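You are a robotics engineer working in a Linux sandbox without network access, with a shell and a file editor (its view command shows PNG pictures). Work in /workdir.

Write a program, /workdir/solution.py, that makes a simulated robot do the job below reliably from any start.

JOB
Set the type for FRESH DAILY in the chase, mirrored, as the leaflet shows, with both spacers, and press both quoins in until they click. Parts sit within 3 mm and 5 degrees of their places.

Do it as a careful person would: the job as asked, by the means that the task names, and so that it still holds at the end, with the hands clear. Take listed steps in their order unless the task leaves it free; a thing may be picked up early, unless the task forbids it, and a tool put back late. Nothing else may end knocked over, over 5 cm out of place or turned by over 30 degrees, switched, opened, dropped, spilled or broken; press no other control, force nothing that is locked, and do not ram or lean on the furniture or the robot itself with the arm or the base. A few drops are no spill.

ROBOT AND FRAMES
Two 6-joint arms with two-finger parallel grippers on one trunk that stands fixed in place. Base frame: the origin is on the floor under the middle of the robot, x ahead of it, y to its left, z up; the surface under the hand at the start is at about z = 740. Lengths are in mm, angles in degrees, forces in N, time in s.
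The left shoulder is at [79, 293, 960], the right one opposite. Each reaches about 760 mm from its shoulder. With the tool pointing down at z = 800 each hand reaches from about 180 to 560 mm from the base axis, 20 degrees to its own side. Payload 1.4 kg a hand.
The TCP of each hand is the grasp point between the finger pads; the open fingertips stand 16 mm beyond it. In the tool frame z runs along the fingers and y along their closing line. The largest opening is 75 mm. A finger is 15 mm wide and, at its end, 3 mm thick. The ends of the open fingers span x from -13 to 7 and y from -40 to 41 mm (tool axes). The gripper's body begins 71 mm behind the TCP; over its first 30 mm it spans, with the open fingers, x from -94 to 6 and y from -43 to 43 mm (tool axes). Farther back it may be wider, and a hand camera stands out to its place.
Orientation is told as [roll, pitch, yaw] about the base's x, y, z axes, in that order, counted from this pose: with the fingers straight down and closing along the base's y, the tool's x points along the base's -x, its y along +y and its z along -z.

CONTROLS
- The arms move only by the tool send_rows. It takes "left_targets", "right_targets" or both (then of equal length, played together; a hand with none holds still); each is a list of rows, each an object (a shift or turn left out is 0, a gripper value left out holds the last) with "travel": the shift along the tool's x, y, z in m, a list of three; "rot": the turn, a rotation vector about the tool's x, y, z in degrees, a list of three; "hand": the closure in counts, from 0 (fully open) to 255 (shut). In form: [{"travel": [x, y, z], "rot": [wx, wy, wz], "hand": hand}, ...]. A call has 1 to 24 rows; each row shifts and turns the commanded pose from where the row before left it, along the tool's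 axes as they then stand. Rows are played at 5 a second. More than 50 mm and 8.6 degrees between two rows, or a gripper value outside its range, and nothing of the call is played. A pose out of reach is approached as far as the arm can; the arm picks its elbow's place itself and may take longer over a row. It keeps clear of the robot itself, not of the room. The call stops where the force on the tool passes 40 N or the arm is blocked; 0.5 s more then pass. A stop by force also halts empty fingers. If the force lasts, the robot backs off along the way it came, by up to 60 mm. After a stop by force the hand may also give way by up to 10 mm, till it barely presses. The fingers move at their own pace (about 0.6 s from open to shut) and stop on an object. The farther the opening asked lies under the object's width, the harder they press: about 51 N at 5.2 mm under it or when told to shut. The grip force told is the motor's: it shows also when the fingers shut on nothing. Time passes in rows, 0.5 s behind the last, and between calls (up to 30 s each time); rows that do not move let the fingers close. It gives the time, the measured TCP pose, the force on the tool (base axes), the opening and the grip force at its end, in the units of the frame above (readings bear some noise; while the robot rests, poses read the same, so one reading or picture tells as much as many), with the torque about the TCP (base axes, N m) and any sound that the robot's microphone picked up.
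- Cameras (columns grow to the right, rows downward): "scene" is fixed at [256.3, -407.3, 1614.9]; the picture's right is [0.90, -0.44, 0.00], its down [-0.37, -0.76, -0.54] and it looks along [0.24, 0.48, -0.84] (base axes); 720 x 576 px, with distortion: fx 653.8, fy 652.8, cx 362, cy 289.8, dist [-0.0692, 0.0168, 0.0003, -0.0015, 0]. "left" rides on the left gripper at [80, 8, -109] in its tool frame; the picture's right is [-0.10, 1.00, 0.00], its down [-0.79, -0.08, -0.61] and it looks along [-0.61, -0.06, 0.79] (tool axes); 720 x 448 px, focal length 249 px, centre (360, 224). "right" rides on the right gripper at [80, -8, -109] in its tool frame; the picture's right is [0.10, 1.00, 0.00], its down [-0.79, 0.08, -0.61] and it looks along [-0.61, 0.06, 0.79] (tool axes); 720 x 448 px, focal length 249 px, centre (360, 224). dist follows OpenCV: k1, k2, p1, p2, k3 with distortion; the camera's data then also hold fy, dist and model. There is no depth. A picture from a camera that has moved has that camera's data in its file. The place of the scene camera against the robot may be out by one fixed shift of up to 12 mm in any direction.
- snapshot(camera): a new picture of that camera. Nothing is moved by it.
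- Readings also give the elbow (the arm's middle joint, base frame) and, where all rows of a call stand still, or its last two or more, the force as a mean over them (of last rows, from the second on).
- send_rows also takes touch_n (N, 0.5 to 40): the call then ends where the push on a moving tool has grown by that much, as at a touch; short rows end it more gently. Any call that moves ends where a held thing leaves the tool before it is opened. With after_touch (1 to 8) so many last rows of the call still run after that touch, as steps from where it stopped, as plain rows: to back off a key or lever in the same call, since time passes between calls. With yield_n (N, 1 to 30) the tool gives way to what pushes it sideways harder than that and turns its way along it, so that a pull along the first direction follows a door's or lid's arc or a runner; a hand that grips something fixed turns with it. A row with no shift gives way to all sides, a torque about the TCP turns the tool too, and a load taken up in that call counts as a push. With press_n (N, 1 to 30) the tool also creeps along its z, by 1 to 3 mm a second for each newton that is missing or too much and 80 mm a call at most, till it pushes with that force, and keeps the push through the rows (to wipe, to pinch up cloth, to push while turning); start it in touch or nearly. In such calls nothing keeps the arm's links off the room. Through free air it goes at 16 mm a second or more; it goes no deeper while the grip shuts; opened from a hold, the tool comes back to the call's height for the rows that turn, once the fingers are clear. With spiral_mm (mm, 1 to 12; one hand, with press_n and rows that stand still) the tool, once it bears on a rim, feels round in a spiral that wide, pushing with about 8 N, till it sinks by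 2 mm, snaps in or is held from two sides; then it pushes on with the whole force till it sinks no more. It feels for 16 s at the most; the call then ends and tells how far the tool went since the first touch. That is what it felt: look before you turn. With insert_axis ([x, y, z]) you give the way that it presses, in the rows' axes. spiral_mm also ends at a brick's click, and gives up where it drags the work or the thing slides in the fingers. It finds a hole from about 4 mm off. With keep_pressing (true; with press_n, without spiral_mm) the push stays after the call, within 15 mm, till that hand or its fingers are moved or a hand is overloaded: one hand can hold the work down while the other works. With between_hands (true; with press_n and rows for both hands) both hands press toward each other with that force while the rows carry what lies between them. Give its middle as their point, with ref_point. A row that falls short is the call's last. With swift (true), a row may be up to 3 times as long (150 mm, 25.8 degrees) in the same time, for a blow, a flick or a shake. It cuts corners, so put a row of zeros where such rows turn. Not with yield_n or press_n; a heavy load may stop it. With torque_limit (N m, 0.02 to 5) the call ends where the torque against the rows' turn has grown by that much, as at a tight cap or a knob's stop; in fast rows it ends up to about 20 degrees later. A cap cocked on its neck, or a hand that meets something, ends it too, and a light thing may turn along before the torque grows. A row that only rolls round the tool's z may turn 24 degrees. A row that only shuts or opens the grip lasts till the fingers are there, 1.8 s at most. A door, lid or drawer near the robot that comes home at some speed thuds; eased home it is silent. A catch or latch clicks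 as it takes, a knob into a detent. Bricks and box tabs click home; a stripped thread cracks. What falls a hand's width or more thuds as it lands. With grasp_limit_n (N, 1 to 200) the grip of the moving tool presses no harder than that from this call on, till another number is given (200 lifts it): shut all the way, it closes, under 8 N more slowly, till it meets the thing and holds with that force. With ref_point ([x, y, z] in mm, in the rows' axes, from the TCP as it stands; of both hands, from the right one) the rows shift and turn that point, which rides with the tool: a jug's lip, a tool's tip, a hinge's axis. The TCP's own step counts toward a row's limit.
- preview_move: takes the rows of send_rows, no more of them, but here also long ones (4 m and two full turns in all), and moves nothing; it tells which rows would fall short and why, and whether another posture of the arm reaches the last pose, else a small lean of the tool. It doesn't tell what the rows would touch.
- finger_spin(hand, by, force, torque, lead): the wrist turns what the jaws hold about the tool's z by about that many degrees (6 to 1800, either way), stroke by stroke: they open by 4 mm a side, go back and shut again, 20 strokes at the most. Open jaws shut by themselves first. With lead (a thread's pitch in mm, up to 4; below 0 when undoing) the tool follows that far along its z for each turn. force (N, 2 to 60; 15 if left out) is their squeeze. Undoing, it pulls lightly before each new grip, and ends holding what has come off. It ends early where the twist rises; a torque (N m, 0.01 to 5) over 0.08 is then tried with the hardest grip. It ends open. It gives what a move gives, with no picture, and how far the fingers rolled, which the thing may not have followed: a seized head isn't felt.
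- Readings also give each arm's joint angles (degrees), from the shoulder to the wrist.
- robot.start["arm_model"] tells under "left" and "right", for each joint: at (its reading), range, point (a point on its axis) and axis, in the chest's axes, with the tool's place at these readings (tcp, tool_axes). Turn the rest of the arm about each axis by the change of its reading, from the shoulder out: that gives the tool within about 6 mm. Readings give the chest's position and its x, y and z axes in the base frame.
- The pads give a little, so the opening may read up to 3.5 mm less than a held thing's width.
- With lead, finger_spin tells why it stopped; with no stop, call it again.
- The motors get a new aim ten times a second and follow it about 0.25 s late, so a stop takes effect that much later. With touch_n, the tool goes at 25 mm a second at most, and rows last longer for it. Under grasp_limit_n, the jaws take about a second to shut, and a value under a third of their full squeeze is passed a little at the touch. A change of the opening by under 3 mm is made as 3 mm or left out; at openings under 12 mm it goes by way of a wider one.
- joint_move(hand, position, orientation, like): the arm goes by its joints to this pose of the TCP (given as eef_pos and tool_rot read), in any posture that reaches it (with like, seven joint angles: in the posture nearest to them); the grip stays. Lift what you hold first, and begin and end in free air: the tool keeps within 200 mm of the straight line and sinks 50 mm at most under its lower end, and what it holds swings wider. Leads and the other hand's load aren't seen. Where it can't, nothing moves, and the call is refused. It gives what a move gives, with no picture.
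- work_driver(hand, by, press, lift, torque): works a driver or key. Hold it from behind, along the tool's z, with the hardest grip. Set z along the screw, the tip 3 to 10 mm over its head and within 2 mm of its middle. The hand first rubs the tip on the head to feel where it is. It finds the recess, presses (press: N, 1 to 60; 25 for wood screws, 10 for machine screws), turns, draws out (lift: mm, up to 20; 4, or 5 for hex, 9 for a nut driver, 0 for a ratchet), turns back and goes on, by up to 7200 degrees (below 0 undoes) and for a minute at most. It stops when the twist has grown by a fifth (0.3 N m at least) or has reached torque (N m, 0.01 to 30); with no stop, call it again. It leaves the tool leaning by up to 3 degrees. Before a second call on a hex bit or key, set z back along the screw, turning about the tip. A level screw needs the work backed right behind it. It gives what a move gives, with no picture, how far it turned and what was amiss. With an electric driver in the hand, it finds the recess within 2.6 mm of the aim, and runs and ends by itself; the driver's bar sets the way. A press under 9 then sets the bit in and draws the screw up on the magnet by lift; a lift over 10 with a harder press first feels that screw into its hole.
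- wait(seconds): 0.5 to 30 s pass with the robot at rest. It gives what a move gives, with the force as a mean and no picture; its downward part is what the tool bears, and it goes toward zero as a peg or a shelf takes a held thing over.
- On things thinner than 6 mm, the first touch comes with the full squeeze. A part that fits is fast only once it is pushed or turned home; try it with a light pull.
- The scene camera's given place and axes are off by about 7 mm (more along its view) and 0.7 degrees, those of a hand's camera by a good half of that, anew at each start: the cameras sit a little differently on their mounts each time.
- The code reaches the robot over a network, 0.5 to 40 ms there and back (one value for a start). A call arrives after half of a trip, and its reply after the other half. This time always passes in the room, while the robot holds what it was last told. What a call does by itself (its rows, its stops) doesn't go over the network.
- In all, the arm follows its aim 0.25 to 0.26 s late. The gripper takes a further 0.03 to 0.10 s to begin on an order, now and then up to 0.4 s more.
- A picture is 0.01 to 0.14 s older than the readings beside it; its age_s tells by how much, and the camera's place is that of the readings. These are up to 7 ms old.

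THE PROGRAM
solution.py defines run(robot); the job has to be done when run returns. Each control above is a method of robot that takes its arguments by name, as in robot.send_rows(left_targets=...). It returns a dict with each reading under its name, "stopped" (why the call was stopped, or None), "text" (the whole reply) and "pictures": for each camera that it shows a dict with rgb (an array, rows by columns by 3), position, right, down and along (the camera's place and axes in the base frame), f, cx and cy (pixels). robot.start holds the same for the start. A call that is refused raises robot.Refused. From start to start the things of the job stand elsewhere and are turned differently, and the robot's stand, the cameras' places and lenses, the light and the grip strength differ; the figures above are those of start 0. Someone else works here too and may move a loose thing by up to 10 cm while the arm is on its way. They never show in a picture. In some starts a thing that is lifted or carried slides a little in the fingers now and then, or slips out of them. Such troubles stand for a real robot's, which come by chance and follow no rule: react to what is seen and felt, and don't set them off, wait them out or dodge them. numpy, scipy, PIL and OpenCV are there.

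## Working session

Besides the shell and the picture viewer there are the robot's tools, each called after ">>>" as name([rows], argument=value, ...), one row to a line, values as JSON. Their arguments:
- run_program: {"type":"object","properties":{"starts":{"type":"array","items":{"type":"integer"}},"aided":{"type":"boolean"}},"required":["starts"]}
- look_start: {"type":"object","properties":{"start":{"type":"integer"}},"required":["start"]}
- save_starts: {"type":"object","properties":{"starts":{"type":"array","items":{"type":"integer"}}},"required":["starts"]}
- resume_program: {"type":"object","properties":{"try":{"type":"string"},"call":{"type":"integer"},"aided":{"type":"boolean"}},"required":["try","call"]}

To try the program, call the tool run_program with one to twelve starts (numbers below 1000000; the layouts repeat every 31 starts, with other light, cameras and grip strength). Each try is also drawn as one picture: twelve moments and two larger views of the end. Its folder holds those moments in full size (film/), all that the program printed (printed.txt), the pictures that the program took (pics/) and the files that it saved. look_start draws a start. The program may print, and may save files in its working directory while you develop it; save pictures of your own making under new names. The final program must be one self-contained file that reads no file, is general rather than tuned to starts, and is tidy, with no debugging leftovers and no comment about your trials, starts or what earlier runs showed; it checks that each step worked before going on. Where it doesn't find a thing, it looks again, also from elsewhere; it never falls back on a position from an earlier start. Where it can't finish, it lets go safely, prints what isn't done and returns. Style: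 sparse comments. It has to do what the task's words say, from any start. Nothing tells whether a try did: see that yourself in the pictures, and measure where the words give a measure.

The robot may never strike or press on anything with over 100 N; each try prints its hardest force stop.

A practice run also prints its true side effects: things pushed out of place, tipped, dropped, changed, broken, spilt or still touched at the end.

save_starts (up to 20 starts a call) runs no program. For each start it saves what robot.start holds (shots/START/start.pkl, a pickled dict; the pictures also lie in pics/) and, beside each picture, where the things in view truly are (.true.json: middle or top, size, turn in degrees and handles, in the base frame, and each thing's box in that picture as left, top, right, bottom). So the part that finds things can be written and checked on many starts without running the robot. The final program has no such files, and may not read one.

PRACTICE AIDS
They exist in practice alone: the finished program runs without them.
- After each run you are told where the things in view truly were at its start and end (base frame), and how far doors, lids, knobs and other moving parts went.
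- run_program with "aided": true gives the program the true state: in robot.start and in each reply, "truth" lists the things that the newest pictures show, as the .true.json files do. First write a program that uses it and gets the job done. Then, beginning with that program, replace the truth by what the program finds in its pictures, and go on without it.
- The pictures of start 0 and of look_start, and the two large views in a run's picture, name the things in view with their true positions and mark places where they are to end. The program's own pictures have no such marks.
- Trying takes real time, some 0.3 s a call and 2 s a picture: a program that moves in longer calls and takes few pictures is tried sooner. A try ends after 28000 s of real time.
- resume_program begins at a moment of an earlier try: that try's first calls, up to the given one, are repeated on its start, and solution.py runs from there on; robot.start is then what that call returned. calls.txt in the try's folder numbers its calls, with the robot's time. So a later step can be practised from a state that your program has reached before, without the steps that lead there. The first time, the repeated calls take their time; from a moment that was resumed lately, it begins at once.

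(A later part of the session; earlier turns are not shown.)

View /workdir/runs/003_start3/pics/000_scene.png

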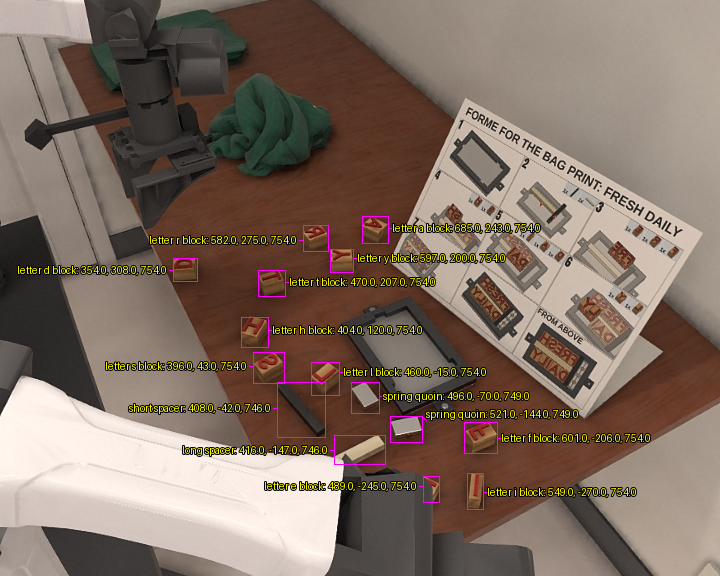

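```bash
cd /workdir; cat > dev/kin0.py <<'E'
import pickle,numpy as np
from scipy.spatial.transform import Rotation as Ro
np.set_printoptions(suppress=True,precision=3,linewidth=200)
def chain(m,q):
    R=np.eye(3);t=np.zeros(3);out=[]
    for i in range(7):
        p=np.array(m['point'][i]);a=np.array(m['axis'][i])
        out.append((R@p+t,R@a))
        Q=Ro.from_rotvec(a*np.radians(q[i]-m['at'][i])).as_matrix()
        t=t+R@(p-Q@p);R=R@Q
    return out,R@np.array(m['tcp'])+t,R@np.array(m['tool_axes']).T
for s in [0,3,7]:
  d=pickle.load(open(f'shots/{s}/start.pkl','rb'))
  for h in ['left','right']:
    o,p,R=chain(d['arm_model'][h],[0,0,0,90,90,90,0])
    print(s,h)
    for a in o: print('  ',a[0],a[1])
    print(p,R.ravel())
E
python3 dev/kin0.py
```

```text
0 left
   [ 60.  300.  -40.9] [ 0.  0. -1.]
   [ 80.019 299.962   0.   ] [0. 1. 0.]
   [ 80.019 299.962   0.   ] [0. 0. 0.]
   [ 79.984 299.934 263.959] [0. 1. 0.]
   [324.984 299.935 324.006] [ 0.  1. -0.]
   [364.469 299.957 250.053] [ 1. -0.  0.]
   [324.968 300.036 214.692] [-0.  0.  1.]
[280.977 300.003  83.689] [-1.  0.  0.  0.  1. -0. -0.  0. -1.]
0 right
   [  60.  -300.   -40.9] [0. 0. 1.]
   [  80.017 -299.999    0.   ] [-0.  1.  0.]
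   [  80.017 -299.999    0.   ] [0. 0. 0.]
   [  80.056 -299.966  264.017] [-0.  1.  0.]
   [ 325.008 -299.953  323.988] [-0.  1. -0.]
   [ 364.483 -300.005  249.938] [-1. -0.  0.]
   [ 325.02  -299.985  214.667] [-0. -0. -1.]
[ 280.956 -299.998   83.644] [-1. -0. -0. -0.  1. -0.  0. -0. -1.]
3 left
   [ 60.  300.  -40.9] [ 0.  0. -1.]
   [ 79.946 299.996   0.   ] [-0.  1.  0.]
   [ 79.946 299.996   0.   ] [0. 0. 0.]
   [ 80.    299.939 264.049] [-0.  1. -0.]
   [324.991 299.928 324.038] [-0.  1. -0.]
   [364.505 300.014 250.044] [1. 0. 0.]
   [324.985 300.042 214.708] [-0.  0.  1.]
[280.95  299.993  83.679] [-1. -0.  0. -0.  1. -0. -0. -0. -1.]
3 right
   [  60.  -300.   -40.9] [0. 0. 1.]
   [  79.946 -299.952    0.   ] [-0.  1.  0.]
   [  79.946 -299.952    0.   ] [0. 0. 0.]
   [  80.006 -299.924  264.004] [-0.  1.  0.]
   [ 324.967 -299.906  324.009] [-0.  1.  0.]
   [ 364.488 -299.997  249.994] [-1. -0. -0.]
   [ 324.976 -299.947  214.754] [ 0. -0. -1.]
[ 280.981 -300.02    83.752] [-1. -0.  0. -0.  1. -0. -0. -0. -1.]
7 left
   [ 60.  300.  -40.9] [ 0.  0. -1.]
   [ 79.992 299.987   0.   ] [0. 1. 0.]
   [ 79.992 299.987   0.   ] [0. 0. 0.]
   [ 79.973 300.011 264.032] [ 0.  1. -0.]
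   [325.012 299.917 323.963] [ 0.  1. -0.]
   [364.468 299.972 250.034] [ 1. -0.  0.]
   [324.996 300.033 214.75 ] [-0.  0.  1.]
[281.036 299.99   83.658] [-1.  0.  0.  0.  1. -0. -0. -0. -1.]
7 right
   [  60.  -300.   -40.9] [0. 0. 1.]
   [  80.014 -300.001   -0.   ] [0. 1. 0.]
   [  80.014 -300.001    0.   ] [0. 0. 0.]
   [  80.034 -299.978  263.972] [ 0.  1. -0.]
   [ 324.959 -299.996  323.957] [ 0.  1. -0.]
   [ 364.497 -299.995  249.916] [-1.  0.  0.]
   [ 325.004 -300.047  214.648] [-0. -0. -1.]
[ 280.915 -300.07    83.659] [-1.  0. -0.  0.  1. -0.  0. -0. -1.]
```

```bash
cd /workdir; cat > dev/kin.py <<'E'
import numpy as np
from scipy.spatial.transform import Rotation

DOWN = np.diag([-1.0, 1.0, -1.0])
SIDE = {"left": 1.0, "right": -1.0}
UPPER, FORE, FORE_BEND, WRIST_DROP = 264.0, np.hypot(245, 60), np.arctan2(60, 245), 74.0
WRIST_TO_TCP = np.array([44.0, 0.0, 166.3])
LIMITS = np.array([[-148, 173], [-88, 118], [2, 175], [-88, 88], [2, 178], [-118, 118]], float)


def rot(axis, deg):
    return Rotation.from_euler(axis, deg, degrees=True).as_matrix()


def rotvec(v):
    return Rotation.from_rotvec(v).as_matrix()


def logrot(R):
    return Rotation.from_matrix(R).as_rotvec()


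def ik(hand, p, R):
    s = SIDE[hand]
    w = p - R @ WRIST_TO_TCP - [60, 300 * s, 960]
    az = np.arctan2(w[1], w[0])
    L = rot("z", -np.degrees(az)) @ R
    z = L[:, 2]
    pitch = np.arctan2(-z[0], -z[2])
    swing = np.arcsin(np.clip(z[1], -1, 1))
    M = (rot("y", np.degrees(pitch)) @ rot("x", np.degrees(swing))).T @ L @ DOWN
    roll = np.arctan2(M[1, 0], M[0, 0])
    r = np.hypot(w[0], w[1]) - 20 + WRIST_DROP * np.sin(pitch)
    h = w[2] + WRIST_DROP * np.cos(pitch)
    d = np.hypot(r, h)
    bend = np.arccos(np.clip((d * d - UPPER ** 2 - FORE ** 2) / (2 * UPPER * FORE), -1, 1))
    q2 = np.arctan2(r, h) - np.arctan2(FORE * np.sin(bend), UPPER + FORE * np.cos(bend))
    q3 = bend + FORE_BEND
    q = np.degrees([-s * az, q2, q3, pitch - q2 - q3 + np.pi, np.pi / 2 + s * swing, s * roll])
    return q, UPPER + FORE - d
E
cat > dev/t.py <<'E'
import sys; sys.path.insert(0,'dev')
from kin import *
import pickle
np.set_printoptions(suppress=True,precision=1,linewidth=200)
for s in [0,3]:
  d=pickle.load(open(f'shots/{s}/start.pkl','rb'))
  for h in SIDE:
    R=rot('xyz',d[h+'_tool_rot'])@DOWN
    print(ik(h,np.array(d[h+'_eef_pos']),R),d[h+'_joint angles'])
for x in [450,500,550,580,610,640]:
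  for tilt in [0,15,30,45]:
    print(x,tilt,'yaw90',ik('right',np.array([x,0,765.]),rot('x',tilt)@rot('z',90)@DOWN),'yaw-90',ik('right',np.array([x,0,765.]),rot('x',tilt)@rot('z',-90)@DOWN),'yaw0',ik('right',np.array([x,0,765.]),rot('y',-tilt)@DOWN)[1].round())
E
python3 dev/t.py
cat > dev/rect.py <<'E'
import pickle,numpy as np,cv2,json
def proj(c,P):
    R=np.array([c['right'],c['down'],c['along']]);X=(P-c['position'])@R.T
    x,y=X[...,0]/X[...,2],X[...,1]/X[...,2]
    if 'dist' in c:
        k1,k2,p1,p2,k3=c['dist'];r=x*x+y*y;g=1+k1*r+k2*r*r+k3*r**3
        x,y=x*g+2*p1*x*y+p2*(r+2*x*x),y*g+p1*(r+2*y*y)+2*p2*x*y
    return np.stack([c['cx']+c['f']*x,c['cy']+c.get('fy',c['f'])*y],-1)
out=[]
for s in range(31):
    d=pickle.load(open(f'shots/{s}/start.pkl','rb'));c=d['pictures']['scene']
    X,Y=np.meshgrid(np.arange(800,150,-2.5),np.arange(450,-450,-2.5),indexing='ij')
    uv=proj(c,np.stack([X,Y,X*0+752],-1)).astype(np.float32)
    im=cv2.remap(c['rgb'][...,::-1],uv[...,0],uv[...,1],cv2.INTER_LINEAR)
    im=np.clip(im*(80/im[im>0].mean()),0,255).astype(np.uint8)
    for x in (400,500,600): cv2.line(im,(0,int((800-x)/2.5)),(360,int((800-x)/2.5)),(0,255,0),1)
    cv2.line(im,(180,0),(180,260),(0,255,0),1)
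    cv2.putText(im,str(s),(5,20),0,0.7,(0,255,255),2)
    out.append(im)
out+=[out[0]*0]*5
cv2.imwrite('dev/a.png',np.vstack([np.hstack(out[i*6:i*6+6]) for i in range(6)]))
E
python3 dev/rect.py
```

```text
(array([19.2, 17.7, 88.9, 72.8, 91. , 18.6]), np.float64(107.01235187428631)) [19.1, 17.6, 0.0, 89.1, 72.7, 91.0, 18.5]
(array([43.6, 15.3, 92.1, 71.6, 91.2, 42.5]), np.float64(115.90215523914685)) [43.6, 15.3, 0.0, 92.1, 71.6, 91.1, 42.5]
(array([26.8,  8.6, 85.3, 85. , 88.6, 25.8]), np.float64(97.40453993177312)) [26.8, 8.6, 0.0, 85.4, 84.9, 88.7, 25.9]
(array([-30.6,   6.5, 103.7,  71.5,  90.9, -29.9]), np.float64(150.99404654213578)) [-30.6, 6.5, 0.0, 103.7, 71.5, 90.9, -29.9]
450 0 yaw90 (array([ 41.4,  71.7,  40.7,  67.7,  90. , -48.6]), np.float64(14.157595943248339)) yaw-90 (array([ 33.3,  55.3,  73. ,  51.7,  90. , 123.3]), np.float64(67.43321325488495)) yaw0 7.0
450 15 yaw90 (array([ 37.5,  58.1,  66.5,  46.2,  78.2, -51.5]), np.float64(53.73445993768951)) yaw-90 (array([ 28.8,  50.9,  86.2,  35.5,  76.9, 119.7]), np.float64(99.72224198166225)) yaw0 57.0
450 30 yaw90 (array([ 33.2,  50.8,  82.7,  29. ,  65.3, -53. ]), np.float64(90.55376495073904)) yaw-90 (array([ 24.6,  50.6,  95.1,  20.8,  63. , 117.9]), np.float64(124.53544011628543)) yaw0 107.0
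450 45 yaw90 (array([ 28.7,  47.7,  94.6,  12. ,  51.7, -52.3]), np.float64(123.11939668288545)) yaw-90 (array([ 21.2,  53.8, 100.6,   5.8,  48.8, 118.8]), np.float64(141.06445298862963)) yaw0 152.0
500 0 yaw90 (array([ 38. ,  85.2,  13.8,  81. ,  90. , -52. ]), np.float64(-24.174318206324642)) yaw-90 (array([ 30.2,  67.2,  49.6,  63.2,  90. , 120.2]), np.float64(25.092401732207463)) yaw0 -35.0
500 15 yaw90 (array([ 34.2,  71.9,  39.1,  60.4,  77.6, -54.8]), np.float64(12.527777985366924)) yaw-90 (array([ 26. ,  60.6,  66.9,  45.7,  76.5, 116.8]), np.float64(54.55249883924762)) yaw0 18.0
500 30 yaw90 (array([ 30.1,  61. ,  62.7,  40.2,  64.4, -56.2]), np.float64(46.39578397049456)) yaw-90 (array([ 22.1,  59.2,  77.2,  31.4,  62.4, 115.1]), np.float64(77.03190931520919)) yaw0 70.0
500 45 yaw90 (array([ 25.9,  56.5,  76.9,  23.1,  50.5, -55.5]), np.float64(76.24994538489324)) yaw-90 (array([ 19. ,  61.3,  83.3,  17.4,  48. , 115.9]), np.float64(92.11868408643988)) yaw0 117.0
550 0 yaw90 (array([ 35.1,  85.5,  13.8,  80.7,  90. , -54.9]), np.float64(-64.225606716833)) yaw-90 (array([ 27.6,  85.1,  13.8,  81.1,  90. , 117.6]), np.float64(-18.525729062279538)) yaw0 -78.0
550 15 yaw90 (array([ 31.4,  84.7,  13.8,  73.6,  77.2, -57.7]), np.float64(-30.102066209152667)) yaw-90 (array([ 23.6,  76.7,  34.6,  62.6,  76.3, 114.4]), np.float64(8.505967224826577)) yaw0 -24.0
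550 30 yaw90 (array([ 27.5,  81.5,  21.5,  62.1,  63.7, -59. ]), np.float64(1.1762464719605532)) yaw-90 (array([ 20. ,  71.2,  52.4,  45.2,  62. , 112.8]), np.float64(29.018839780845383)) yaw0 30.0
550 45 yaw90 (array([ 23.5,  68.6,  52.1,  37.5,  49.6, -58.4]), np.float64(28.675109975905684)) yaw-90 (array([ 17.2,  71.6,  60.8,  31.2,  47.5, 113.6]), np.float64(42.86233303192324)) yaw0 80.0
580 0 yaw90 (array([ 33.5,  85.7,  13.8,  80.5,  90. , -56.5]), np.float64(-88.94480936248794)) yaw-90 (array([ 26.2,  85.4,  13.8,  80.9,  90. , 116.2]), np.float64(-45.19043620270304)) yaw0 -104.0
580 15 yaw90 (array([ 29.9,  85. ,  13.8,  73.7,  77. , -59.2]), np.float64(-56.235388776672266)) yaw-90 (array([ 22.4,  87. ,  13.8,  73.4,  76.2, 113.1]), np.float64(-19.45181636988343)) yaw0 -49.0
580 30 yaw90 (array([ 26.1,  85.5,  13.8,  66.5,  63.3, -60.5]), np.float64(-26.356229487622613)) yaw-90 (array([ 19. ,  89.5,  14.9,  65. ,  61.8, 111.6]), np.float64(0.026532323972560334)) yaw0 6.0
580 45 yaw90 (array([ 22.3,  87.5,  13.8,  58. ,  49.1, -59.9]), np.float64(-0.12163372029226593)) yaw-90 (array([ 16.2,  81.6,  39.7,  43.1,  47.2, 112.4]), np.float64(13.206901177947998)) yaw0 56.0
610 0 yaw90 (array([ 32. ,  85.9,  13.8,  80.4,  90. , -58. ]), np.float64(-114.1086213947707)) yaw-90 (array([ 25. ,  85.6,  13.8,  80.7,  90. , 115. ]), np.float64(-72.1661036215877)) yaw0 -131.0
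610 15 yaw90 (array([ 28.6,  85.2,  13.8,  73.8,  76.9, -60.6]), np.float64(-82.72076444615436)) yaw-90 (array([ 21.3,  87.2,  13.8,  73.5,  76. , 112. ]), np.float64(-47.613390211179876)) yaw0 -75.0
610 30 yaw90 (array([ 24.9,  85.7,  13.8,  66.9,  63. , -61.8]), np.float64(-54.13662675163573)) yaw-90 (array([ 18. ,  90. ,  13.8,  66.1,  61.6, 110.6]), np.float64(-29.076668242213827)) yaw0 -20.0
610 45 yaw90 (array([ 21.2,  87.6,  13.8,  58.8,  48.8, -61.2]), np.float64(-29.067515749072868)) yaw-90 (array([ 15.4,  94. ,  13.8,  57.4,  47. , 111.3]), np.float64(-16.50483992872887)) yaw0 32.0
640 0 yaw90 (array([ 30.7,  86. ,  13.8,  80.2,  90. , -59.3]), np.float64(-139.66737865029393)) yaw-90 (array([ 23.8,  85.8,  13.8,  80.5,  90. , 113.8]), np.float64(-99.41311976774762)) yaw0 -158.0
640 15 yaw90 (array([ 27.3,  85.4,  13.8,  73.9,  76.7, -61.9]), np.float64(-109.51473929535712)) yaw-90 (array([ 20.3,  87.3,  13.8,  73.6,  76. , 110.9]), np.float64(-75.9504833346981)) yaw0 -101.0
640 30 yaw90 (array([ 23.7,  85.9,  13.8,  67.3,  62.8, -63.1]), np.float64(-82.13062934212871)) yaw-90 (array([ 17.1,  90. ,  13.8,  66.6,  61.5, 109.6]), np.float64(-58.27358878810776)) yaw0 -45.0
640 45 yaw90 (array([ 20.2,  87.6,  13.8,  59.5,  48.4, -62.5]), np.float64(-58.13776141435062)) yaw-90 (array([ 14.6,  93.7,  13.8,  58.3,  46.8, 110.2]), np.float64(-46.261301366747716)) yaw0 7.0
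```

View /workdir/dev/a.png

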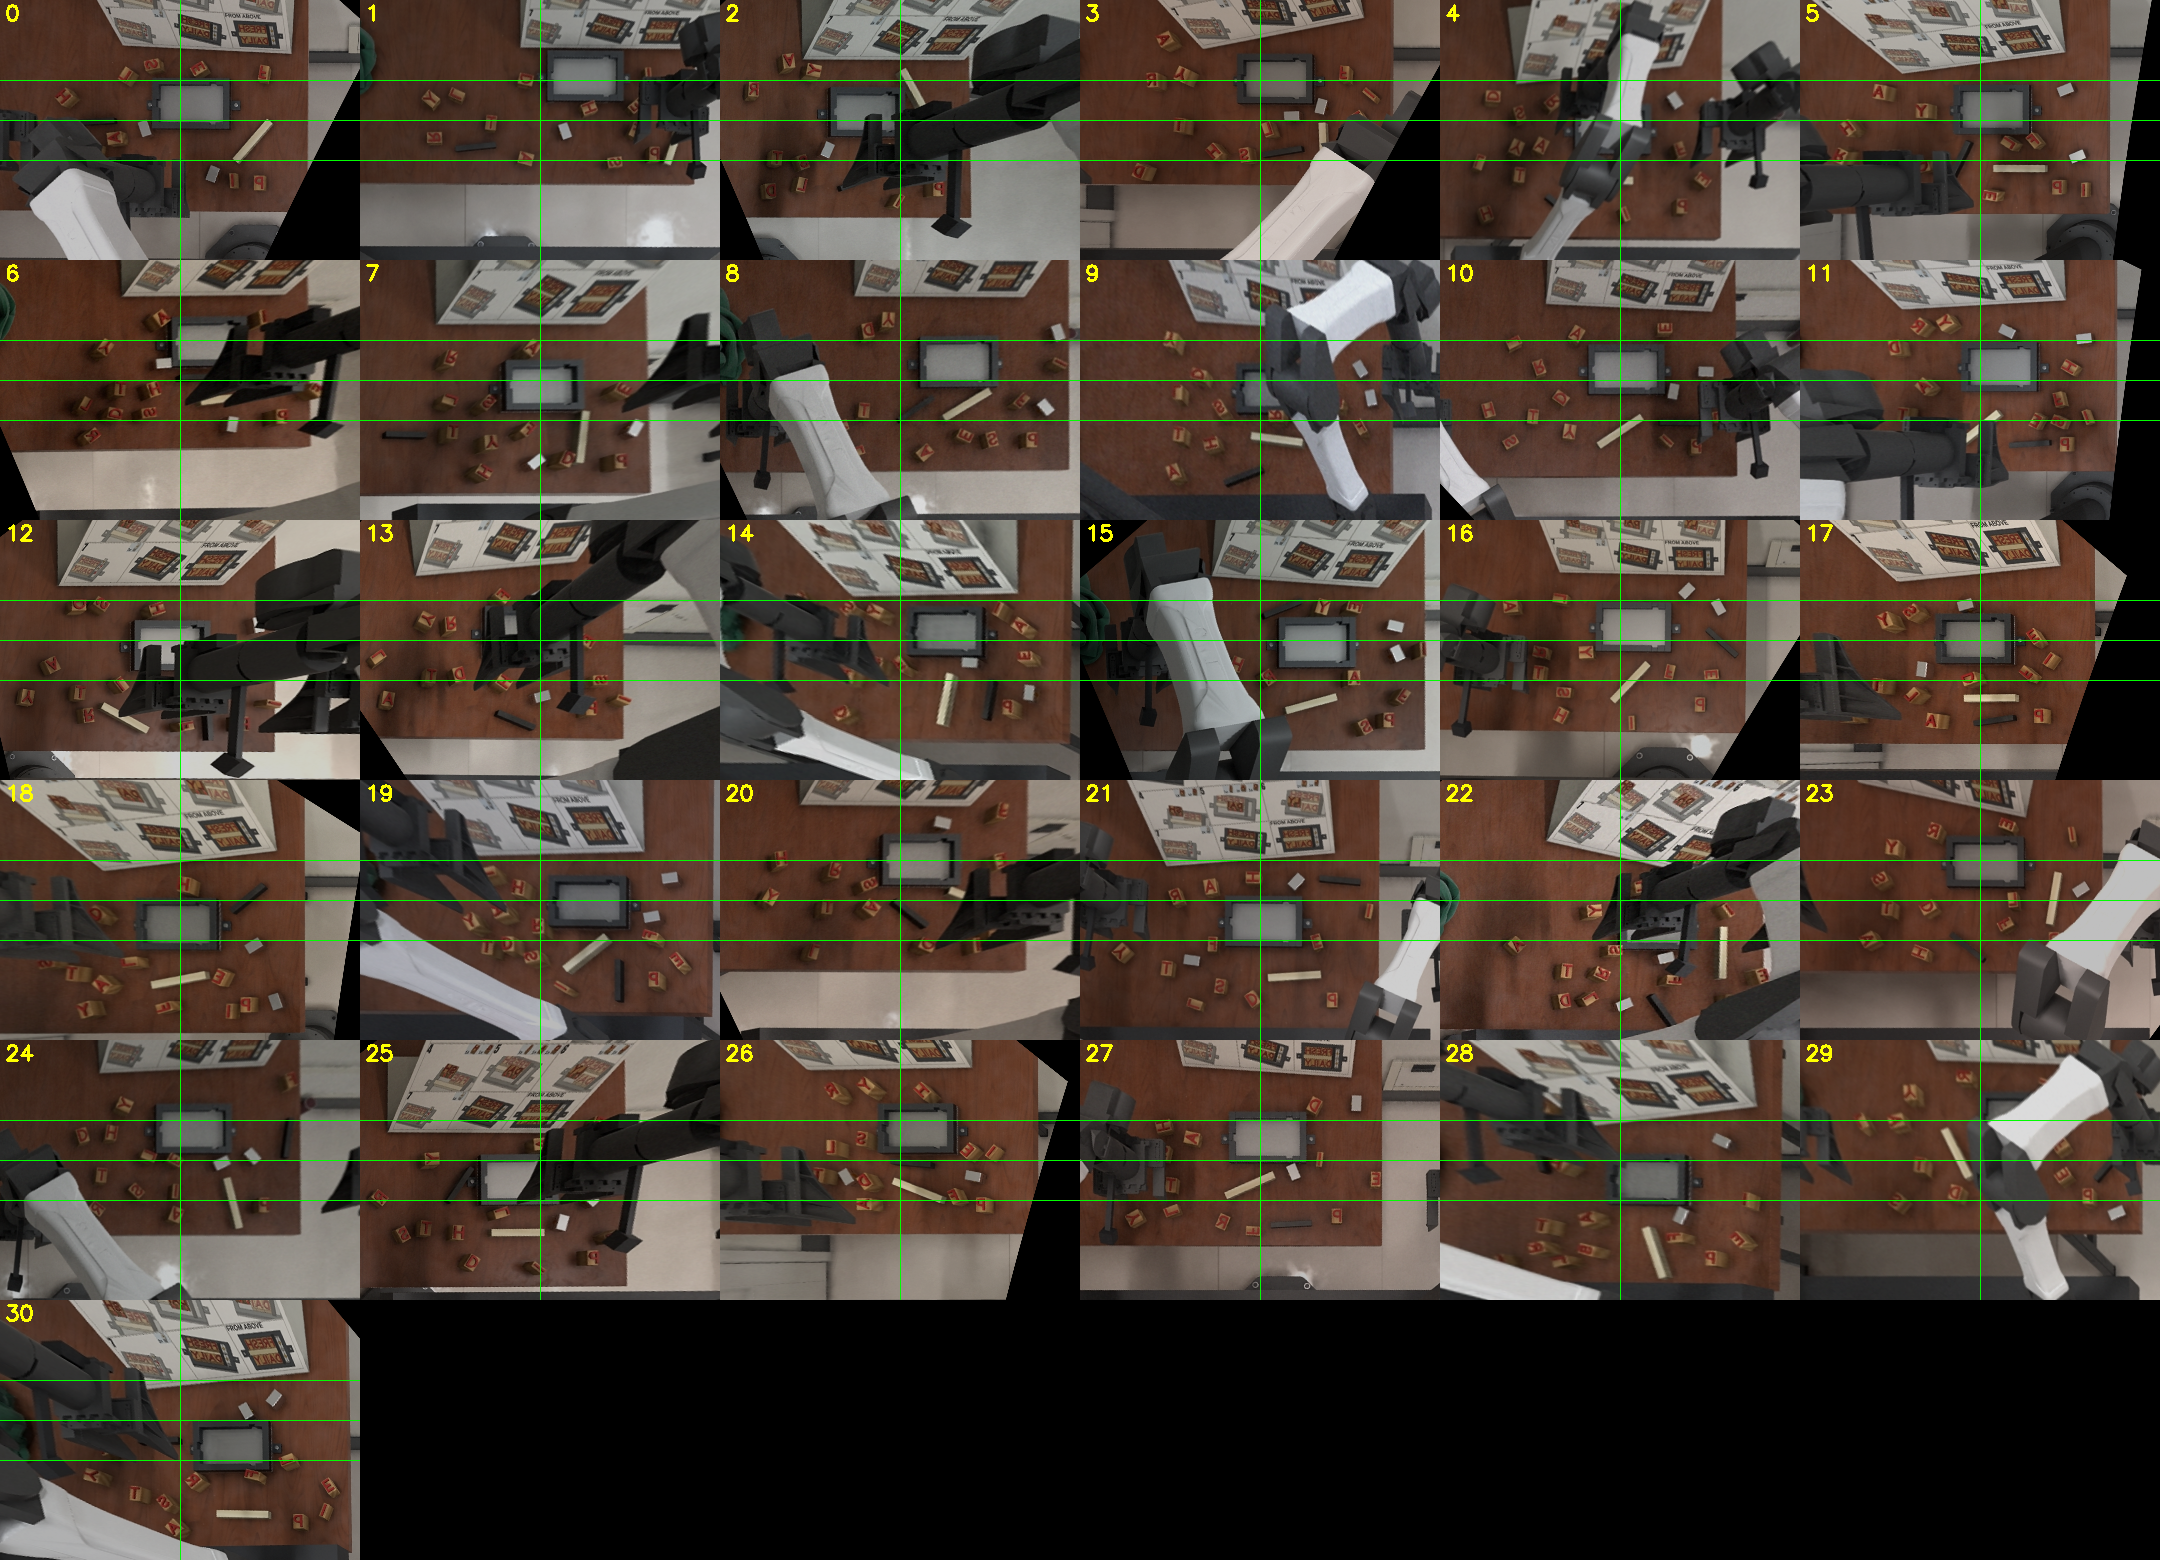

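```bash
cd /workdir; python3 - <<'E'
import json
for s in [25,28,30,21]:
    t=json.load(open(f'shots/{s}/pics/000_scene.true.json'))['things']
    def nm(n):
        return n.split()[1].upper() if n.startswith('letter') else {'long spacer':'ls','short spacer':'ss','spring quoin':'q'}.get(n,n)
    print(s,len(t),' '.join(f"{nm(x['name'])}({x['centre'][0]:.0f},{x['centre'][1]:.0f},{x['yaw']:.0f})" for x in t))
E
cat > dev/ex1.py <<'E'
import pickle, time, os
np.set_printoptions(suppress=True, precision=1, linewidth=200)
LOG = []
class A:
    def __init__(s, robot, hand):
        s.robot, s.hand = robot, hand
        s.read(robot.start); s.cp, s.cR = s.p.copy(), s.R.copy()
    def read(s, r):
        s.r = r; s.p = np.array(r[s.hand + '_eef_pos']); s.R = rot('xyz', r[s.hand + '_tool_rot']) @ DOWN
    def go(s, p, R, hand=None, **kw):
        p = np.array(p, float)
        w = logrot(s.cR.T @ R)
        n = int(max(1, np.ceil(np.linalg.norm(p - s.cp) / 35), np.ceil(np.degrees(np.linalg.norm(w)) / 8)))
        rows = []
        for i in range(n):
            Ri = s.cR @ rotvec(w * i / n)
            rows.append(dict(travel=list(Ri.T @ (p - s.cp) / n / 1000), rot=list(np.degrees(w) / n)))
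            if hand is not None: rows[-1]['hand'] = hand
        t = time.time()
        for i in range(0, n, 24):
            r = s.robot.send_rows(**{s.hand + '_targets': rows[i:i + 24]}, **kw)
        s.cp, s.cR = p, R
        s.read(r)
        print(s.hand, p, 'err', s.p - p, np.degrees(logrot(s.R @ R.T)), 'F', r[s.hand + '_force'], r['stopped'], r['clock'], list(r.get('pictures', {})), round(time.time() - t, 2), ik(s.hand, p, R)[0] - np.delete(r[s.hand + '_joint angles'], 2))
        return r
    def snap(s):
        t = time.time()
        r = s.robot.snapshot(camera=s.hand); LOG.append(r); print('snap', len(LOG) - 1, r['clock'], round(time.time() - t, 2))
        return r

def run(robot):
    print(os.getcwd(), os.cpu_count())
    L, R = A(robot, 'left'), A(robot, 'right')
    r = L.go([250, 420, 950], DOWN)
    print(r['text']); print(r.keys())
    R.go([400, -80, 900], DOWN); r = R.snap(); print(r['text']); print(r.keys())
    for i in range(3): R.go([400, -80, 900], DOWN)
    for i in range(1, 7): R.go([400 + i, -80, 900], DOWN)
    for i in range(1, 7): R.go([406, -80 + i, 900], DOWN)
    for i in range(1, 7): R.go([406, -74, 900 + i], DOWN)
    for i in range(1, 7): R.go([406, -74, 906 - 2 * i], DOWN)
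    R.go([470, -80, 830], DOWN); R.snap()
    R.go([480, -80, 800], DOWN); R.snap()
    R.go([420, -80, 800], DOWN); R.snap()
    R.go([445, -100, 800], rot('z', 90) @ DOWN); R.snap()
    R.go([445, -30, 800], rot('z', 90) @ DOWN); R.snap()
    R.go([445, 10, 800], rot('z', 90) @ DOWN); R.snap()
    R.go([420, -30, 800], rot('z', 140) @ DOWN); R.snap()
    R.go([445, -80, 800], rot('z', 30) @ DOWN); R.snap()
    R.go([445, -80, 800], rot('z', -80) @ DOWN); R.snap()
    R.go([445, -170, 800], rot('z', -80) @ DOWN); R.snap()
    R.go([445, -80, 810], rot('y', -35) @ DOWN); R.snap()
    R.go([445, -80, 810], rot('y', -35) @ DOWN, hand=170); R.snap()
    R.go([445, -80, 810], rot('y', -35) @ DOWN, hand=255); R.snap()
    R.go([540, -110, 900], rot('y', -50) @ DOWN, hand=0); R.snap()
    R.go([540, 40, 900], rot('y', -50) @ DOWN, hand=0); R.snap()
    q = [t for t in robot.start['truth'] if 'quoin' in t['name']]
    print(q)
    c = min(q, key=lambda t: t['centre'][0])['centre']
    R.go([c[0], c[1], 850], DOWN)
    for yaw in (-90, -30, 30, 90, 140):
        R.go([c[0], c[1], 795], rot('z', yaw) @ DOWN); R.snap()
    R.go([300, -420, 950], DOWN)
    LOG.append(robot.snapshot(camera='scene'))
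    pickle.dump(LOG, open('log.pkl', 'wb'))
E
cat dev/kin.py dev/ex1.py > solution.py
```

```text
25 16 F(576,-123,-18) R(396,418,-40) E(296,-147,25) S(306,361,118) H(309,228,-94) D(235,194,57) A(524,24,5) I(221,33,-38) L(357,122,17) Y(490,290,3) ls(310,72,-90) ss(430,213,-124) q(392,-104,-45) q(333,-34,-106) T(320,307,-96) P(245,-98,-90)
28 16 F(294,-160,4) R(267,171,-167) E(291,-313,-47) S(262,51,-15) H(229,259,-67) D(605,165,16) A(338,51,17) I(389,-330,-96) L(234,114,13) Y(473,117,40) ls(261,-94,19) ss(508,196,-74) q(537,-259,155) q(351,-163,-114) P(245,-248,-90) T(320,157,-96)
30 16 F(362,-185,-14) R(351,-39,-141) E(332,-375,122) S(297,35,128) H(436,180,113) D(241,214,172) A(234,12,-45) I(271,-363,-112) L(398,-271,-160) Y(367,214,164) ls(270,-149,-92) ss(461,62,1) q(558,-237,-129) q(526,-166,119) T(320,107,-96) P(245,-298,-90)
21 16 F(380,95,-93) R(497,185,-70) E(388,-160,106) S(277,77,82) H(545,-3,-1) D(246,-3,124) A(522,101,-80) I(465,-288,-100) L(233,139,162) Y(359,318,44) ls(306,-103,-86) ss(546,-216,-5) q(539,-108,47) q(342,149,172) T(320,207,-96) P(245,-198,-90)
```

>>> run_program(starts=[28], aided=true)

```text
start 28: the program crashed; ended at 4 s after 3 calls; force stops 0; side effects: none; picture: runs/004_start28/film.png
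truly, at the start (base frame, mm): letter f block middle [294.0, -160.0, 754.0], turned 4.0 degrees; letter r block middle [267.0, 171.0, 754.0], turned -167.0 degrees; letter e block middle [291.0, -313.0, 754.0], turned -47.0 degrees; letter s block middle [262.0, 51.0, 754.0], turned -15.0 degrees; letter h block middle [229.0, 259.0, 754.0], turned -67.0 degrees; letter d block middle [605.0, 165.0, 754.0], turned 16.0 degrees; letter a block middle [338.0, 51.0, 754.0], turned 17.0 degrees; letter i block middle [389.0, -330.0, 754.0], turned -96.0 degrees; letter l block middle [234.0, 114.0, 754.0], turned 13.0 degrees; letter y block middle [473.0, 117.0, 754.0], turned 40.0 degrees; long spacer middle [261.0, -94.0, 746.0], turned 19.0 degrees; short spacer middle [508.0, 196.0, 746.0], turned -74.0 degrees; spring quoin middle [537.0, -259.0, 749.0], turned 155.0 degrees; spring quoin middle [351.0, -163.0, 749.0], turned -114.0 degrees; letter p block middle [245.0, -248.0, 754.0], turned -90.0 degrees; letter t block middle [320.0, 157.0, 754.0], turned -96.0 degrees
truly, at the end (base frame, mm): letter f block middle [294.0, -160.0, 754.0], turned 4.0 degrees; letter r block middle [267.0, 171.0, 754.0], turned -167.0 degrees; letter e block middle [291.0, -313.0, 754.0], turned -47.0 degrees; letter s block middle [262.0, 51.0, 754.0], turned -15.0 degrees; letter h block middle [229.0, 259.0, 754.0], turned -67.0 degrees; letter d block middle [605.0, 165.0, 754.0], turned 16.0 degrees; letter a block middle [338.0, 51.0, 754.0], turned 17.0 degrees; letter i block middle [389.0, -330.0, 754.0], turned -96.0 degrees; letter l block middle [234.0, 114.0, 754.0], turned 13.0 degrees; letter y block middle [473.0, 117.0, 754.0], turned 40.0 degrees;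 long spacer middle [261.0, -94.0, 746.0], turned 19.0 degrees; short spacer middle [508.0, 196.0, 746.0], turned -74.0 degrees; spring quoin middle [537.0, -259.0, 749.0], turned 155.0 degrees; spring quoin middle [351.0, -163.0, 749.0], turned -114.0 degrees; letter p block middle [245.0, -248.0, 754.0], turned -90.0 degrees; letter t block middle [320.0, 157.0, 754.0], turned -96.0 degrees
/workdir/runs/004_start28 2
left [250. 420. 950.] err [-7.2 -4.1  2.5] [0.5 1.2 1.8] F [-2.4, -2.3, -0.2] None 2.7 [] 1.38 [-0.4  1.  -0.6 -1.3 -1.  -2.2]
clock: 2.7
left_eef_pos: [242.8, 415.9, 952.5]
left_tool_rot: [0.5, 1.2, 1.8]
left_force: [-2.4, -2.3, -0.2]
left_moment: [0.04, 0.17, 0.1]
left_grip_width: 74.9
left_gripper_force: 0.1
left_joint angles: [-26.7, -2.5, 0.0, 113.5, 69.9, 91.0, -24.9]
left_elbow: [67.9, 304.0, 1224.1]
right_eef_pos: [373.7, -263.7, 957.7]
right_tool_rot: [1.1, -0.8, 0.4]
right_force: [0.1, -0.1, 0.3]
right_moment: [0.03, 0.0, 0.02]
right_grip_width: 74.9
right_gripper_force: 0.1
right_joint angles: [5.3, 18.5, 0.0, 87.9, 72.7, 88.9, 4.9]
right_elbow: [162.8, -289.9, 1209.7]
left joints allow a turn about the tool's z of: [90.0, -160.0]
chest position: [0.1, 0.0, 960.0]
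chest axes: [[1.0, 0.0, 0.0], [0.0, 1.0, 0.0], [0.0, 0.0, 1.0]]
dict_keys(['stopped', 'text', 'clock', 'left_eef_pos', 'left_tool_rot', 'left_force', 'left_moment', 'left_grip_width', 'left_gripper_force', 'left_joint angles', 'left_elbow', 'right_eef_pos', 'right_tool_rot', 'right_force', 'right_moment', 'right_grip_width', 'right_gripper_force', 'right_joint angles', 'right_elbow', "left joints allow a turn about the tool's z of", 'chest position', 'chest axes', 'truth', 'pictures'])
right [400. -80. 900.] err [-3.5  1.9  6.2] [ 1.4 -0.2  1.7] F [-8.6, -5.4, -2.4] None 4.5 [] 0.86 [-0.2  1.4 -1.   0.3  1.2  1.5]
Traceback (most recent call last):
  File "solution.py", line 76, in run
    R.go([400, -80, 900], DOWN); r = R.snap(); print(r['text']); print(r.keys())
                                     ~~~~~~^^
  File "solution.py", line 68, in snap
    r = s.robot.snapshot(camera=s.hand); LOG.append(r); print('snap', len(LOG) - 1, r['clock'], round(time.time() - t, 2))
                                                                                    ~^^^^^^^^^
KeyError: 'clock'
```

```bash
cd /workdir; sed -i "s/LOG.append(r); print('snap', len(LOG) - 1, r\['clock'\], /r['read'] = s.r; LOG.append(r); print('snap', len(LOG) - 1, /; s/^    print(r\['text'\]); print(r.keys())$//" dev/ex1.py; cat dev/kin.py dev/ex1.py > solution.py
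```

```text
(no output)
```

>>> run_program(starts=[28], aided=true)

```text
start 28: the program ran to its end; ended at 67 s after 73 calls; force stops 0; side effects: none; picture: runs/005_start28/film.png
truly, at the start (base frame, mm): letter f block middle [294.0, -160.0, 754.0], turned 4.0 degrees; letter r block middle [267.0, 171.0, 754.0], turned -167.0 degrees; letter e block middle [291.0, -313.0, 754.0], turned -47.0 degrees; letter s block middle [262.0, 51.0, 754.0], turned -15.0 degrees; letter h block middle [229.0, 259.0, 754.0], turned -67.0 degrees; letter d block middle [605.0, 165.0, 754.0], turned 16.0 degrees; letter a block middle [338.0, 51.0, 754.0], turned 17.0 degrees; letter i block middle [389.0, -330.0, 754.0], turned -96.0 degrees; letter l block middle [234.0, 114.0, 754.0], turned 13.0 degrees; letter y block middle [473.0, 117.0, 754.0], turned 40.0 degrees; long spacer middle [261.0, -94.0, 746.0], turned 19.0 degrees; short spacer middle [508.0, 196.0, 746.0], turned -74.0 degrees; spring quoin middle [537.0, -259.0, 749.0], turned 155.0 degrees; spring quoin middle [351.0, -163.0, 749.0], turned -114.0 degrees; letter p block middle [245.0, -248.0, 754.0], turned -90.0 degrees; letter t block middle [320.0, 157.0, 754.0], turned -96.0 degrees
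truly, at the end (base frame, mm): letter f block middle [294.0, -160.0, 754.0], turned 4.0 degrees; letter r block middle [267.0, 171.0, 754.0], turned -167.0 degrees; letter e block middle [291.0, -313.0, 754.0], turned -47.0 degrees; letter s block middle [262.0, 51.0, 754.0], turned -15.0 degrees; letter h block middle [229.0, 259.0, 754.0], turned -67.0 degrees; letter d block middle [605.0, 165.0, 754.0], turned 16.0 degrees; letter a block middle [338.0, 51.0, 754.0], turned 17.0 degrees; letter i block middle [389.0, -330.0, 754.0], turned -96.0 degrees; letter l block middle [234.0, 114.0, 754.0], turned 13.0 degrees; letter y block middle [473.0, 117.0, 754.0], turned 40.0 degrees; long spacer middle [261.0, -94.0, 746.0], turned 19.0 degrees; short spacer middle [508.0, 196.0, 746.0], turned -74.0 degrees; spring quoin middle [537.0, -259.0, 749.0], turned 155.0 degrees; spring quoin middle [351.0, -163.0, 749.0], turned -114.0 degrees; letter p block middle [245.0, -248.0, 754.0], turned -90.0 degrees; green work t-shirt middle [485.0, 553.0, 781.0], its own corners (two of the hem, then the upper outer ends) [[349.0, 597.0, 742.0], [485.0, 571.0, 741.0], [399.0, 476.0, 743.0], [415.0, 631.0, 741.0]], the middle of its top edge [624.0, 544.0, 749.0], 13% lying open
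4 [-0.2 -2.5  1.6 -2.4  0.6 -2.5]
snap 7 0.45
right [445. -80. 800.] err [1.6 4.3 7.6] [ 1.3 -1.4  2.7] F [-11.9, -5.1, 1.1] None 36.5 [] 1.68 [-0.4  1.8 -1.4  1.5  0.5  2.3]
snap 8 0.67
right [445. -80. 800.] err [ -9.7  -0.4 -11.2] [-0.6  2.6  2.7] F [8.6, 3.6, -1.9] None 39.9 [] 1.74 [-0.3 -2.   0.8 -1.5  0.5  2.4]
snap 9 0.5
right [ 445. -170.  800.] err [ -5.6   0.  -10. ] [-0.2  2.4 -1.2] F [6.6, 1.6, -2.6] None 41.2 [] 0.73 [-0.1 -1.8  0.5 -1.1  0.3 -1.3]
snap 10 0.46
right [445. -80. 810.] err [ -7.4  -3.7 -13.1] [ 0.3  3.4 -1.8] F [6.7, 4.2, -2.2] None 43.9 [] 1.44 [ 0.5 -1.8  0.7 -2.3  1.2 -2.3]
snap 11 0.91
right [445. -80. 810.] err [ -4.2  -3.4 -11.7] [-0.2  2.5 -0.8] F [5.8, 4.2, -2.0] None 45.0 [] 0.64 [ 0.5 -1.7  0.7 -1.5  0.9 -0.8]
snap 12 0.52
right [445. -80. 810.] err [ -3.9  -3.3 -11.4] [-0.2  2.4 -0.8] F [6.8, 3.5, -3.4] None 46.0 [] 0.5 [ 0.4 -1.7  0.6 -1.4  0.8 -0.8]
snap 13 0.48
right [ 540. -110.  900.] err [-11.1   0.7 -26.5] [-0.3  4.3  0.1] F [1.1, 0.7, -3.4] None 47.4 [] 0.84 [-0.2 -2.3 -0.3 -1.7  1.1 -1.3]
snap 14 0.52
right [540.  40. 900.] err [ 1.8  5.2 13.7] [ 1.9 -1.7  1.6] F [-8.1, -8.3, -0.5] None 48.9 [] 0.82 [ 0.1  2.  -1.7  2.9  1.3  1.1]
snap 15 0.95
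[{'name': 'spring quoin', 'centre': [537.0, -259.0, 749.0], 'size': [18.0, 38.0, 24.0], 'yaw': 155.0, 'tilt': 90, 'foot_top_z': [740.0, 758.0]}, {'name': 'spring quoin', 'centre': [351.0, -163.0, 749.0], 'size': [18.0, 38.0, 24.0], 'yaw': -114.0, 'tilt': 90, 'foot_top_z': [740.0, 758.0]}]
right [ 351. -163.  850.] err [ 5.2 -1.  -9.8] [-1.1 -0.7 -0.9] F [6.6, 3.7, -1.2] None 51.4 [] 1.32 [-0.1 -1.5  0.   1.8 -1.2 -1. ]
right [ 351. -163.  795.] err [-8.7 -4.1 -6.5] [-1.4  2.5  2.8] F [5.7, 2.2, -2.9] None 54.3 [] 1.62 [-0.1 -1.5  0.7 -1.9 -0.6  2.7]
snap 16 0.77
right [ 351. -163.  795.] err [ 3.1 -2.3  2.9] [-0.  -1.7 -2.8] F [-6.1, -2.8, 0.0] None 56.4 [] 1.13 [ 0.5  1.6 -1.5  1.5 -0.6 -2.4]
snap 17 0.52
right [ 351. -163.  795.] err [ 3.  -2.8  2.6] [ 0.2 -1.7 -3. ] F [-6.1, -3.4, 0.9] None 58.5 [] 1.11 [ 0.7  1.4 -1.3  1.6 -0.5 -2.3]
snap 18 0.45
right [ 351. -163.  795.] err [-2.2 -5.2 -6.2] [-1.5  1.2 -3.1] F [7.2, 3.0, -2.3] None 60.6 [] 1.26 [ 0.5 -2.   1.  -1.  -0.5 -2.6]
snap 19 0.77
right [ 351. -163.  795.] err [-3.1 -5.7 -5.7] [-1.7  1.5 -2.8] F [5.1, 3.8, -3.3] None 62.6 [] 1.07 [ 0.2 -1.9  1.2 -1.5 -0.6 -2.7]
snap 20 0.51
right [ 300. -420.  950.] err [ 1.2 -5.  -3.6] [-1.6 -1.   1.9] F [-4.9, 3.4, -2.5] None 66.7 [] 2.22 [-0.   0.9 -1.7  2.4 -1.   1.9]
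```

```bash
cd /workdir; head -42 runs/005_start28/printed.txt | cut -c1-200; ls runs/005_start28 runs/005_start28/pics | head -30; cat > dev/mont.py <<'E'
import sys,cv2,pickle,numpy as np
log=pickle.load(open(sys.argv[1],'rb'))
idx=[int(a) for a in sys.argv[2].split(',')]
cols=int(sys.argv[3]) if len(sys.argv)>3 else 2
sc=float(sys.argv[4]) if len(sys.argv)>4 else 1
crop=[int(a) for a in sys.argv[5].split(',')] if len(sys.argv)>5 else None
ims=[]
for i in idx:
    im=list(log[i]['pictures'].values())[0]['rgb'][:448,:,::-1].copy()
    if crop: im=im[crop[1]:crop[3],crop[0]:crop[2]]
    im=cv2.resize(im,None,fx=sc,fy=sc,interpolation=cv2.INTER_CUBIC)
    cv2.putText(im,str(i),(5,20),0,0.7,(0,255,255),2); ims.append(im)
while len(ims)%cols: ims.append(ims[0]*0)
cv2.imwrite('dev/a.png',np.vstack([np.hstack(ims[i:i+cols]) for i in range(0,len(ims),cols)]))
E
python3 dev/mont.py runs/005_start28/log.pkl 1,2,4,6,9,11,13,14,15 3
```

```text
/workdir/runs/005_start28 2
left [250. 420. 950.] err [-6.4 -3.5  2.7] [0.6 1.  1.7] F [-2.0, -2.1, 0.1] None 2.8 [] 1.4 [-0.4  1.  -0.5 -1.1 -1.  -2.1]
right [400. -80. 900.] err [-3.2  1.7  6.5] [ 1.3 -0.2  1.6] F [-8.9, -5.7, -2.5] None 4.5 [] 0.94 [-0.1  1.4 -0.8  0.2  1.1  1.4]
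snap 0 0.66
taken
dict_keys(['stopped', 'text', 'taken', 'truth', 'pictures', 'read'])
right [400. -80. 900.] err [-2.6  2.8  7.1] [ 1.3 -0.4  0.9] F [-10.4, -5.6, -3.5] None 5.2 [] 0.4 [-0.2  1.4 -0.7  0.2  0.9  0.7]
right [400. -80. 900.] err [-2.5  2.8  7.1] [ 1.3 -0.4  0.9] F [-9.8, -5.7, -1.6] None 5.9 [] 0.66 [-0.2  1.3 -0.6  0.2  0.9  0.6]
right [400. -80. 900.] err [-2.5  2.8  7.1] [ 1.3 -0.4  0.9] F [-10.7, -5.8, -2.7] None 6.6 [] 0.39 [-0.2  1.3 -0.6  0.2  0.9  0.6]
right [401. -80. 900.] err [-1.6  2.8  7.5] [ 1.4 -0.6  0.7] F [-10.1, -5.9, -2.7] None 7.3 [] 0.38 [-0.2  1.4 -0.6  0.3  0.9  0.6]
right [402. -80. 900.] err [-2.3  2.2  5.8] [ 1.3 -0.4  0.6] F [-10.6, -6.1, -1.6] None 8.0 [] 0.38 [-0.1  1.4 -0.9  0.6  0.9  0.6]
right [403. -80. 900.] err [-3.3  2.2  5.8] [ 1.3 -0.4  0.6] F [-9.5, -6.4, -2.2] None 8.8 [] 0.38 [-0.2  1.6 -1.3  0.7  0.9  0.5]
right [404. -80. 900.] err [-3.   2.7  6.4] [ 1.4 -0.6  0.6] F [-10.5, -5.3, -2.9] None 9.5 [] 0.37 [-0.2  1.8 -1.3  0.8  0.9  0.5]
right [405. -80. 900.] err [-2.1  3.5  5.7] [ 1.4 -0.7  0.6] F [-10.5, -6.3, -2.4] None 10.2 [] 0.38 [-0.2  1.5 -1.1  0.9  0.9  0.4]
right [406. -80. 900.] err [-0.9  4.7  6.4] [ 1.5 -0.9  0.6] F [-10.4, -5.7, -2.4] None 10.9 [] 0.38 [-0.3  1.4 -0.8  1.   0.9  0.3]
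right [406. -79. 900.] err [-0.4  4.1  6.3] [ 1.6 -1.   0.6] F [-10.3, -5.2, -2.5] None 11.6 [] 0.72 [-0.2  1.5 -0.9  1.   0.9  0.4]
right [406. -78. 900.] err [-0.6  3.3  6.3] [ 1.6 -1.   0.6] F [-9.7, -5.8, -2.3] None 12.3 [] 0.38 [-0.2  1.6 -1.1  1.1  0.9  0.5]
right [406. -77. 900.] err [-0.8  2.8  5.9] [ 1.5 -0.9  0.7] F [-9.9, -5.5, -2.6] None 13.0 [] 0.37 [-0.   1.5 -1.2  1.2  0.9  0.6]
right [406. -76. 900.] err [-0.6  2.3  5.7] [ 1.5 -0.9  0.7] F [-10.4, -6.1, -2.6] None 13.7 [] 0.37 [-0.   1.6 -1.3  1.2  0.9  0.7]
right [406. -75. 900.] err [0.5 2.2 6. ] [ 1.6 -1.   0.8] F [-9.1, -6.3, -2.1] None 14.4 [] 0.38 [-0.   1.4 -0.9  1.1  0.9  0.8]
right [406. -74. 900.] err [0.4 1.1 6. ] [ 1.5 -0.9  0.8] F [-10.8, -6.2, -2.5] None 15.2 [] 0.37 [ 0.1  1.6 -1.1  1.2  0.9  0.9]
right [406. -74. 901.] err [0.1 1.2 5.5] [ 1.5 -0.9  0.8] F [-11.3, -7.0, -2.5] None 15.9 [] 0.37 [ 0.1  1.5 -1.3  1.2  0.9  0.9]
right [406. -74. 902.] err [-0.2  1.4  4.7] [ 1.5 -0.9  0.8] F [-10.3, -5.6, -3.4] None 16.6 [] 0.38 [ 0.1  1.5 -1.5  1.3  0.9  0.9]
right [406. -74. 903.] err [-0.2  1.4  4.9] [ 1.5 -0.8  0.8] F [-9.9, -5.8, -2.0] None 17.3 [] 0.66 [ 0.1  1.5 -1.4  1.3  0.9  0.9]
right [406. -74. 904.] err [1.1 2.2 6.2] [ 1.6 -1.1  0.8] F [-9.5, -5.8, -2.9] None 18.0 [] 0.39 [ 0.1  1.4 -0.8  1.1  0.9  0.9]
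right [406. -74. 905.] err [0.9 1.7 5.3] [ 1.6 -1.   0.8] F [-9.3, -5.2, -2.7] None 18.7 [] 0.38 [ 0.1  1.4 -1.   1.2  0.9  0.9]
right [406. -74. 906.] err [0.1 1.7 4.9] [ 1.5 -0.8  0.8] F [-9.6, -5.5, -3.2] None 19.4 [] 0.39 [ 0.1  1.4 -1.2  1.2  0.9  0.9]
right [406. -74. 904.] err [0.3 1.7 6.8] [ 1.5 -0.9  0.8] F [-6.4, -4.8, -1.8] None 20.1 [] 0.4 [ 0.1  1.4 -0.8  0.9  0.9  0.9]
right [406. -74. 902.] err [0.5 1.9 8.7] [ 1.5 -0.9  0.8] F [-6.5, -3.7, -1.4] None 20.9 [] 0.38 [ 0.1  1.4 -0.4  0.4  0.9  0.9]
right [406. -74. 900.] err [ 0.7  1.9 10.6] [ 1.5 -1.   0.8] F [-2.3, -2.4, 0.3] None 21.6 [] 0.38 [0.1 1.5 0.1 0.1 0.9 0.9]
right [406. -74. 898.] err [ 0.8  1.8 12.4] [ 1.5 -1.   0.8] F [-1.4, -1.1, 1.4] None 22.3 [] 0.38 [ 0.1  1.5  0.4 -0.3  0.9  0.9]
right [406. -74. 896.] err [ 0.8  1.9 13.9] [ 1.5 -0.9  0.8] F [-1.8, -2.7, 1.8] None 23.0 [] 0.63 [ 0.1  1.4  0.8 -0.8  0.9  0.9]
right [406. -74. 894.] err [ 0.7  2.  15.8] [ 1.5 -0.9  0.8] F [-0.1, -1.0, 2.1] None 23.7 [] 0.37 [ 0.1  1.5  1.1 -1.1  0.9  0.9]
right [470. -80. 830.] err [-9.8  1.1  4.7] [ 0.3  1.1 -0.8] F [-11.4, -5.2, -0.6] None 24.8 [] 0.58 [-0.2  2.1 -3.3  0.3  0.8 -1.1]
snap 1 0.43
right [480. -80. 800.] err [-8.8  2.7  5.6] [ 0.1  1.5 -0.5] F [-12.1, -4.4, -0.9] None 25.6 [] 0.4 [-0.4  0.8 -0.5 -1.6  0.8 -0.9]
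snap 2 0.39
right [420. -80. 800.] err [-14.   -4.9  -9.2] [-1.2  3.9  1.1] F [8.9, 5.0, -0.1] None 26.5 [] 0.51 [-0.1 -1.8  0.2 -2.4  0.8  1. ]
snap 3 0.39
right [ 445. -100.  800.] err [ -7.2  -5.4 -13.3] [-0.9  2.8 -3.1] F [9.5, 5.8, -3.0] None 29.4 [] 1.47 [ 0.6 -2.5  1.2 -1.6  0.8 -2.5]
snap 4 0.66
right [445. -30. 800.] err [6.1 9.6 6.9] [ 2.7 -2.1  1.5] F [-10.8, -7.2, -0.1] None 30.3 [] 0.5 [-0.2  1.8 -1.6  3.1  0.8  1.3]
runs/005_start28:
calls.txt
film
film.png
log.pkl
pics
printed.txt
solution.py

runs/005_start28/pics:
000_left.json
000_left.png
000_right.json
000_right.png
000_scene.json
000_scene.png
003_right.json
003_right.png
036_right.json
036_right.png
038_right.json
038_right.png
040_right.json
040_right.png
043_right.json
043_right.png
045_right.json
045_right.png
047_right.json
047_right.png
```

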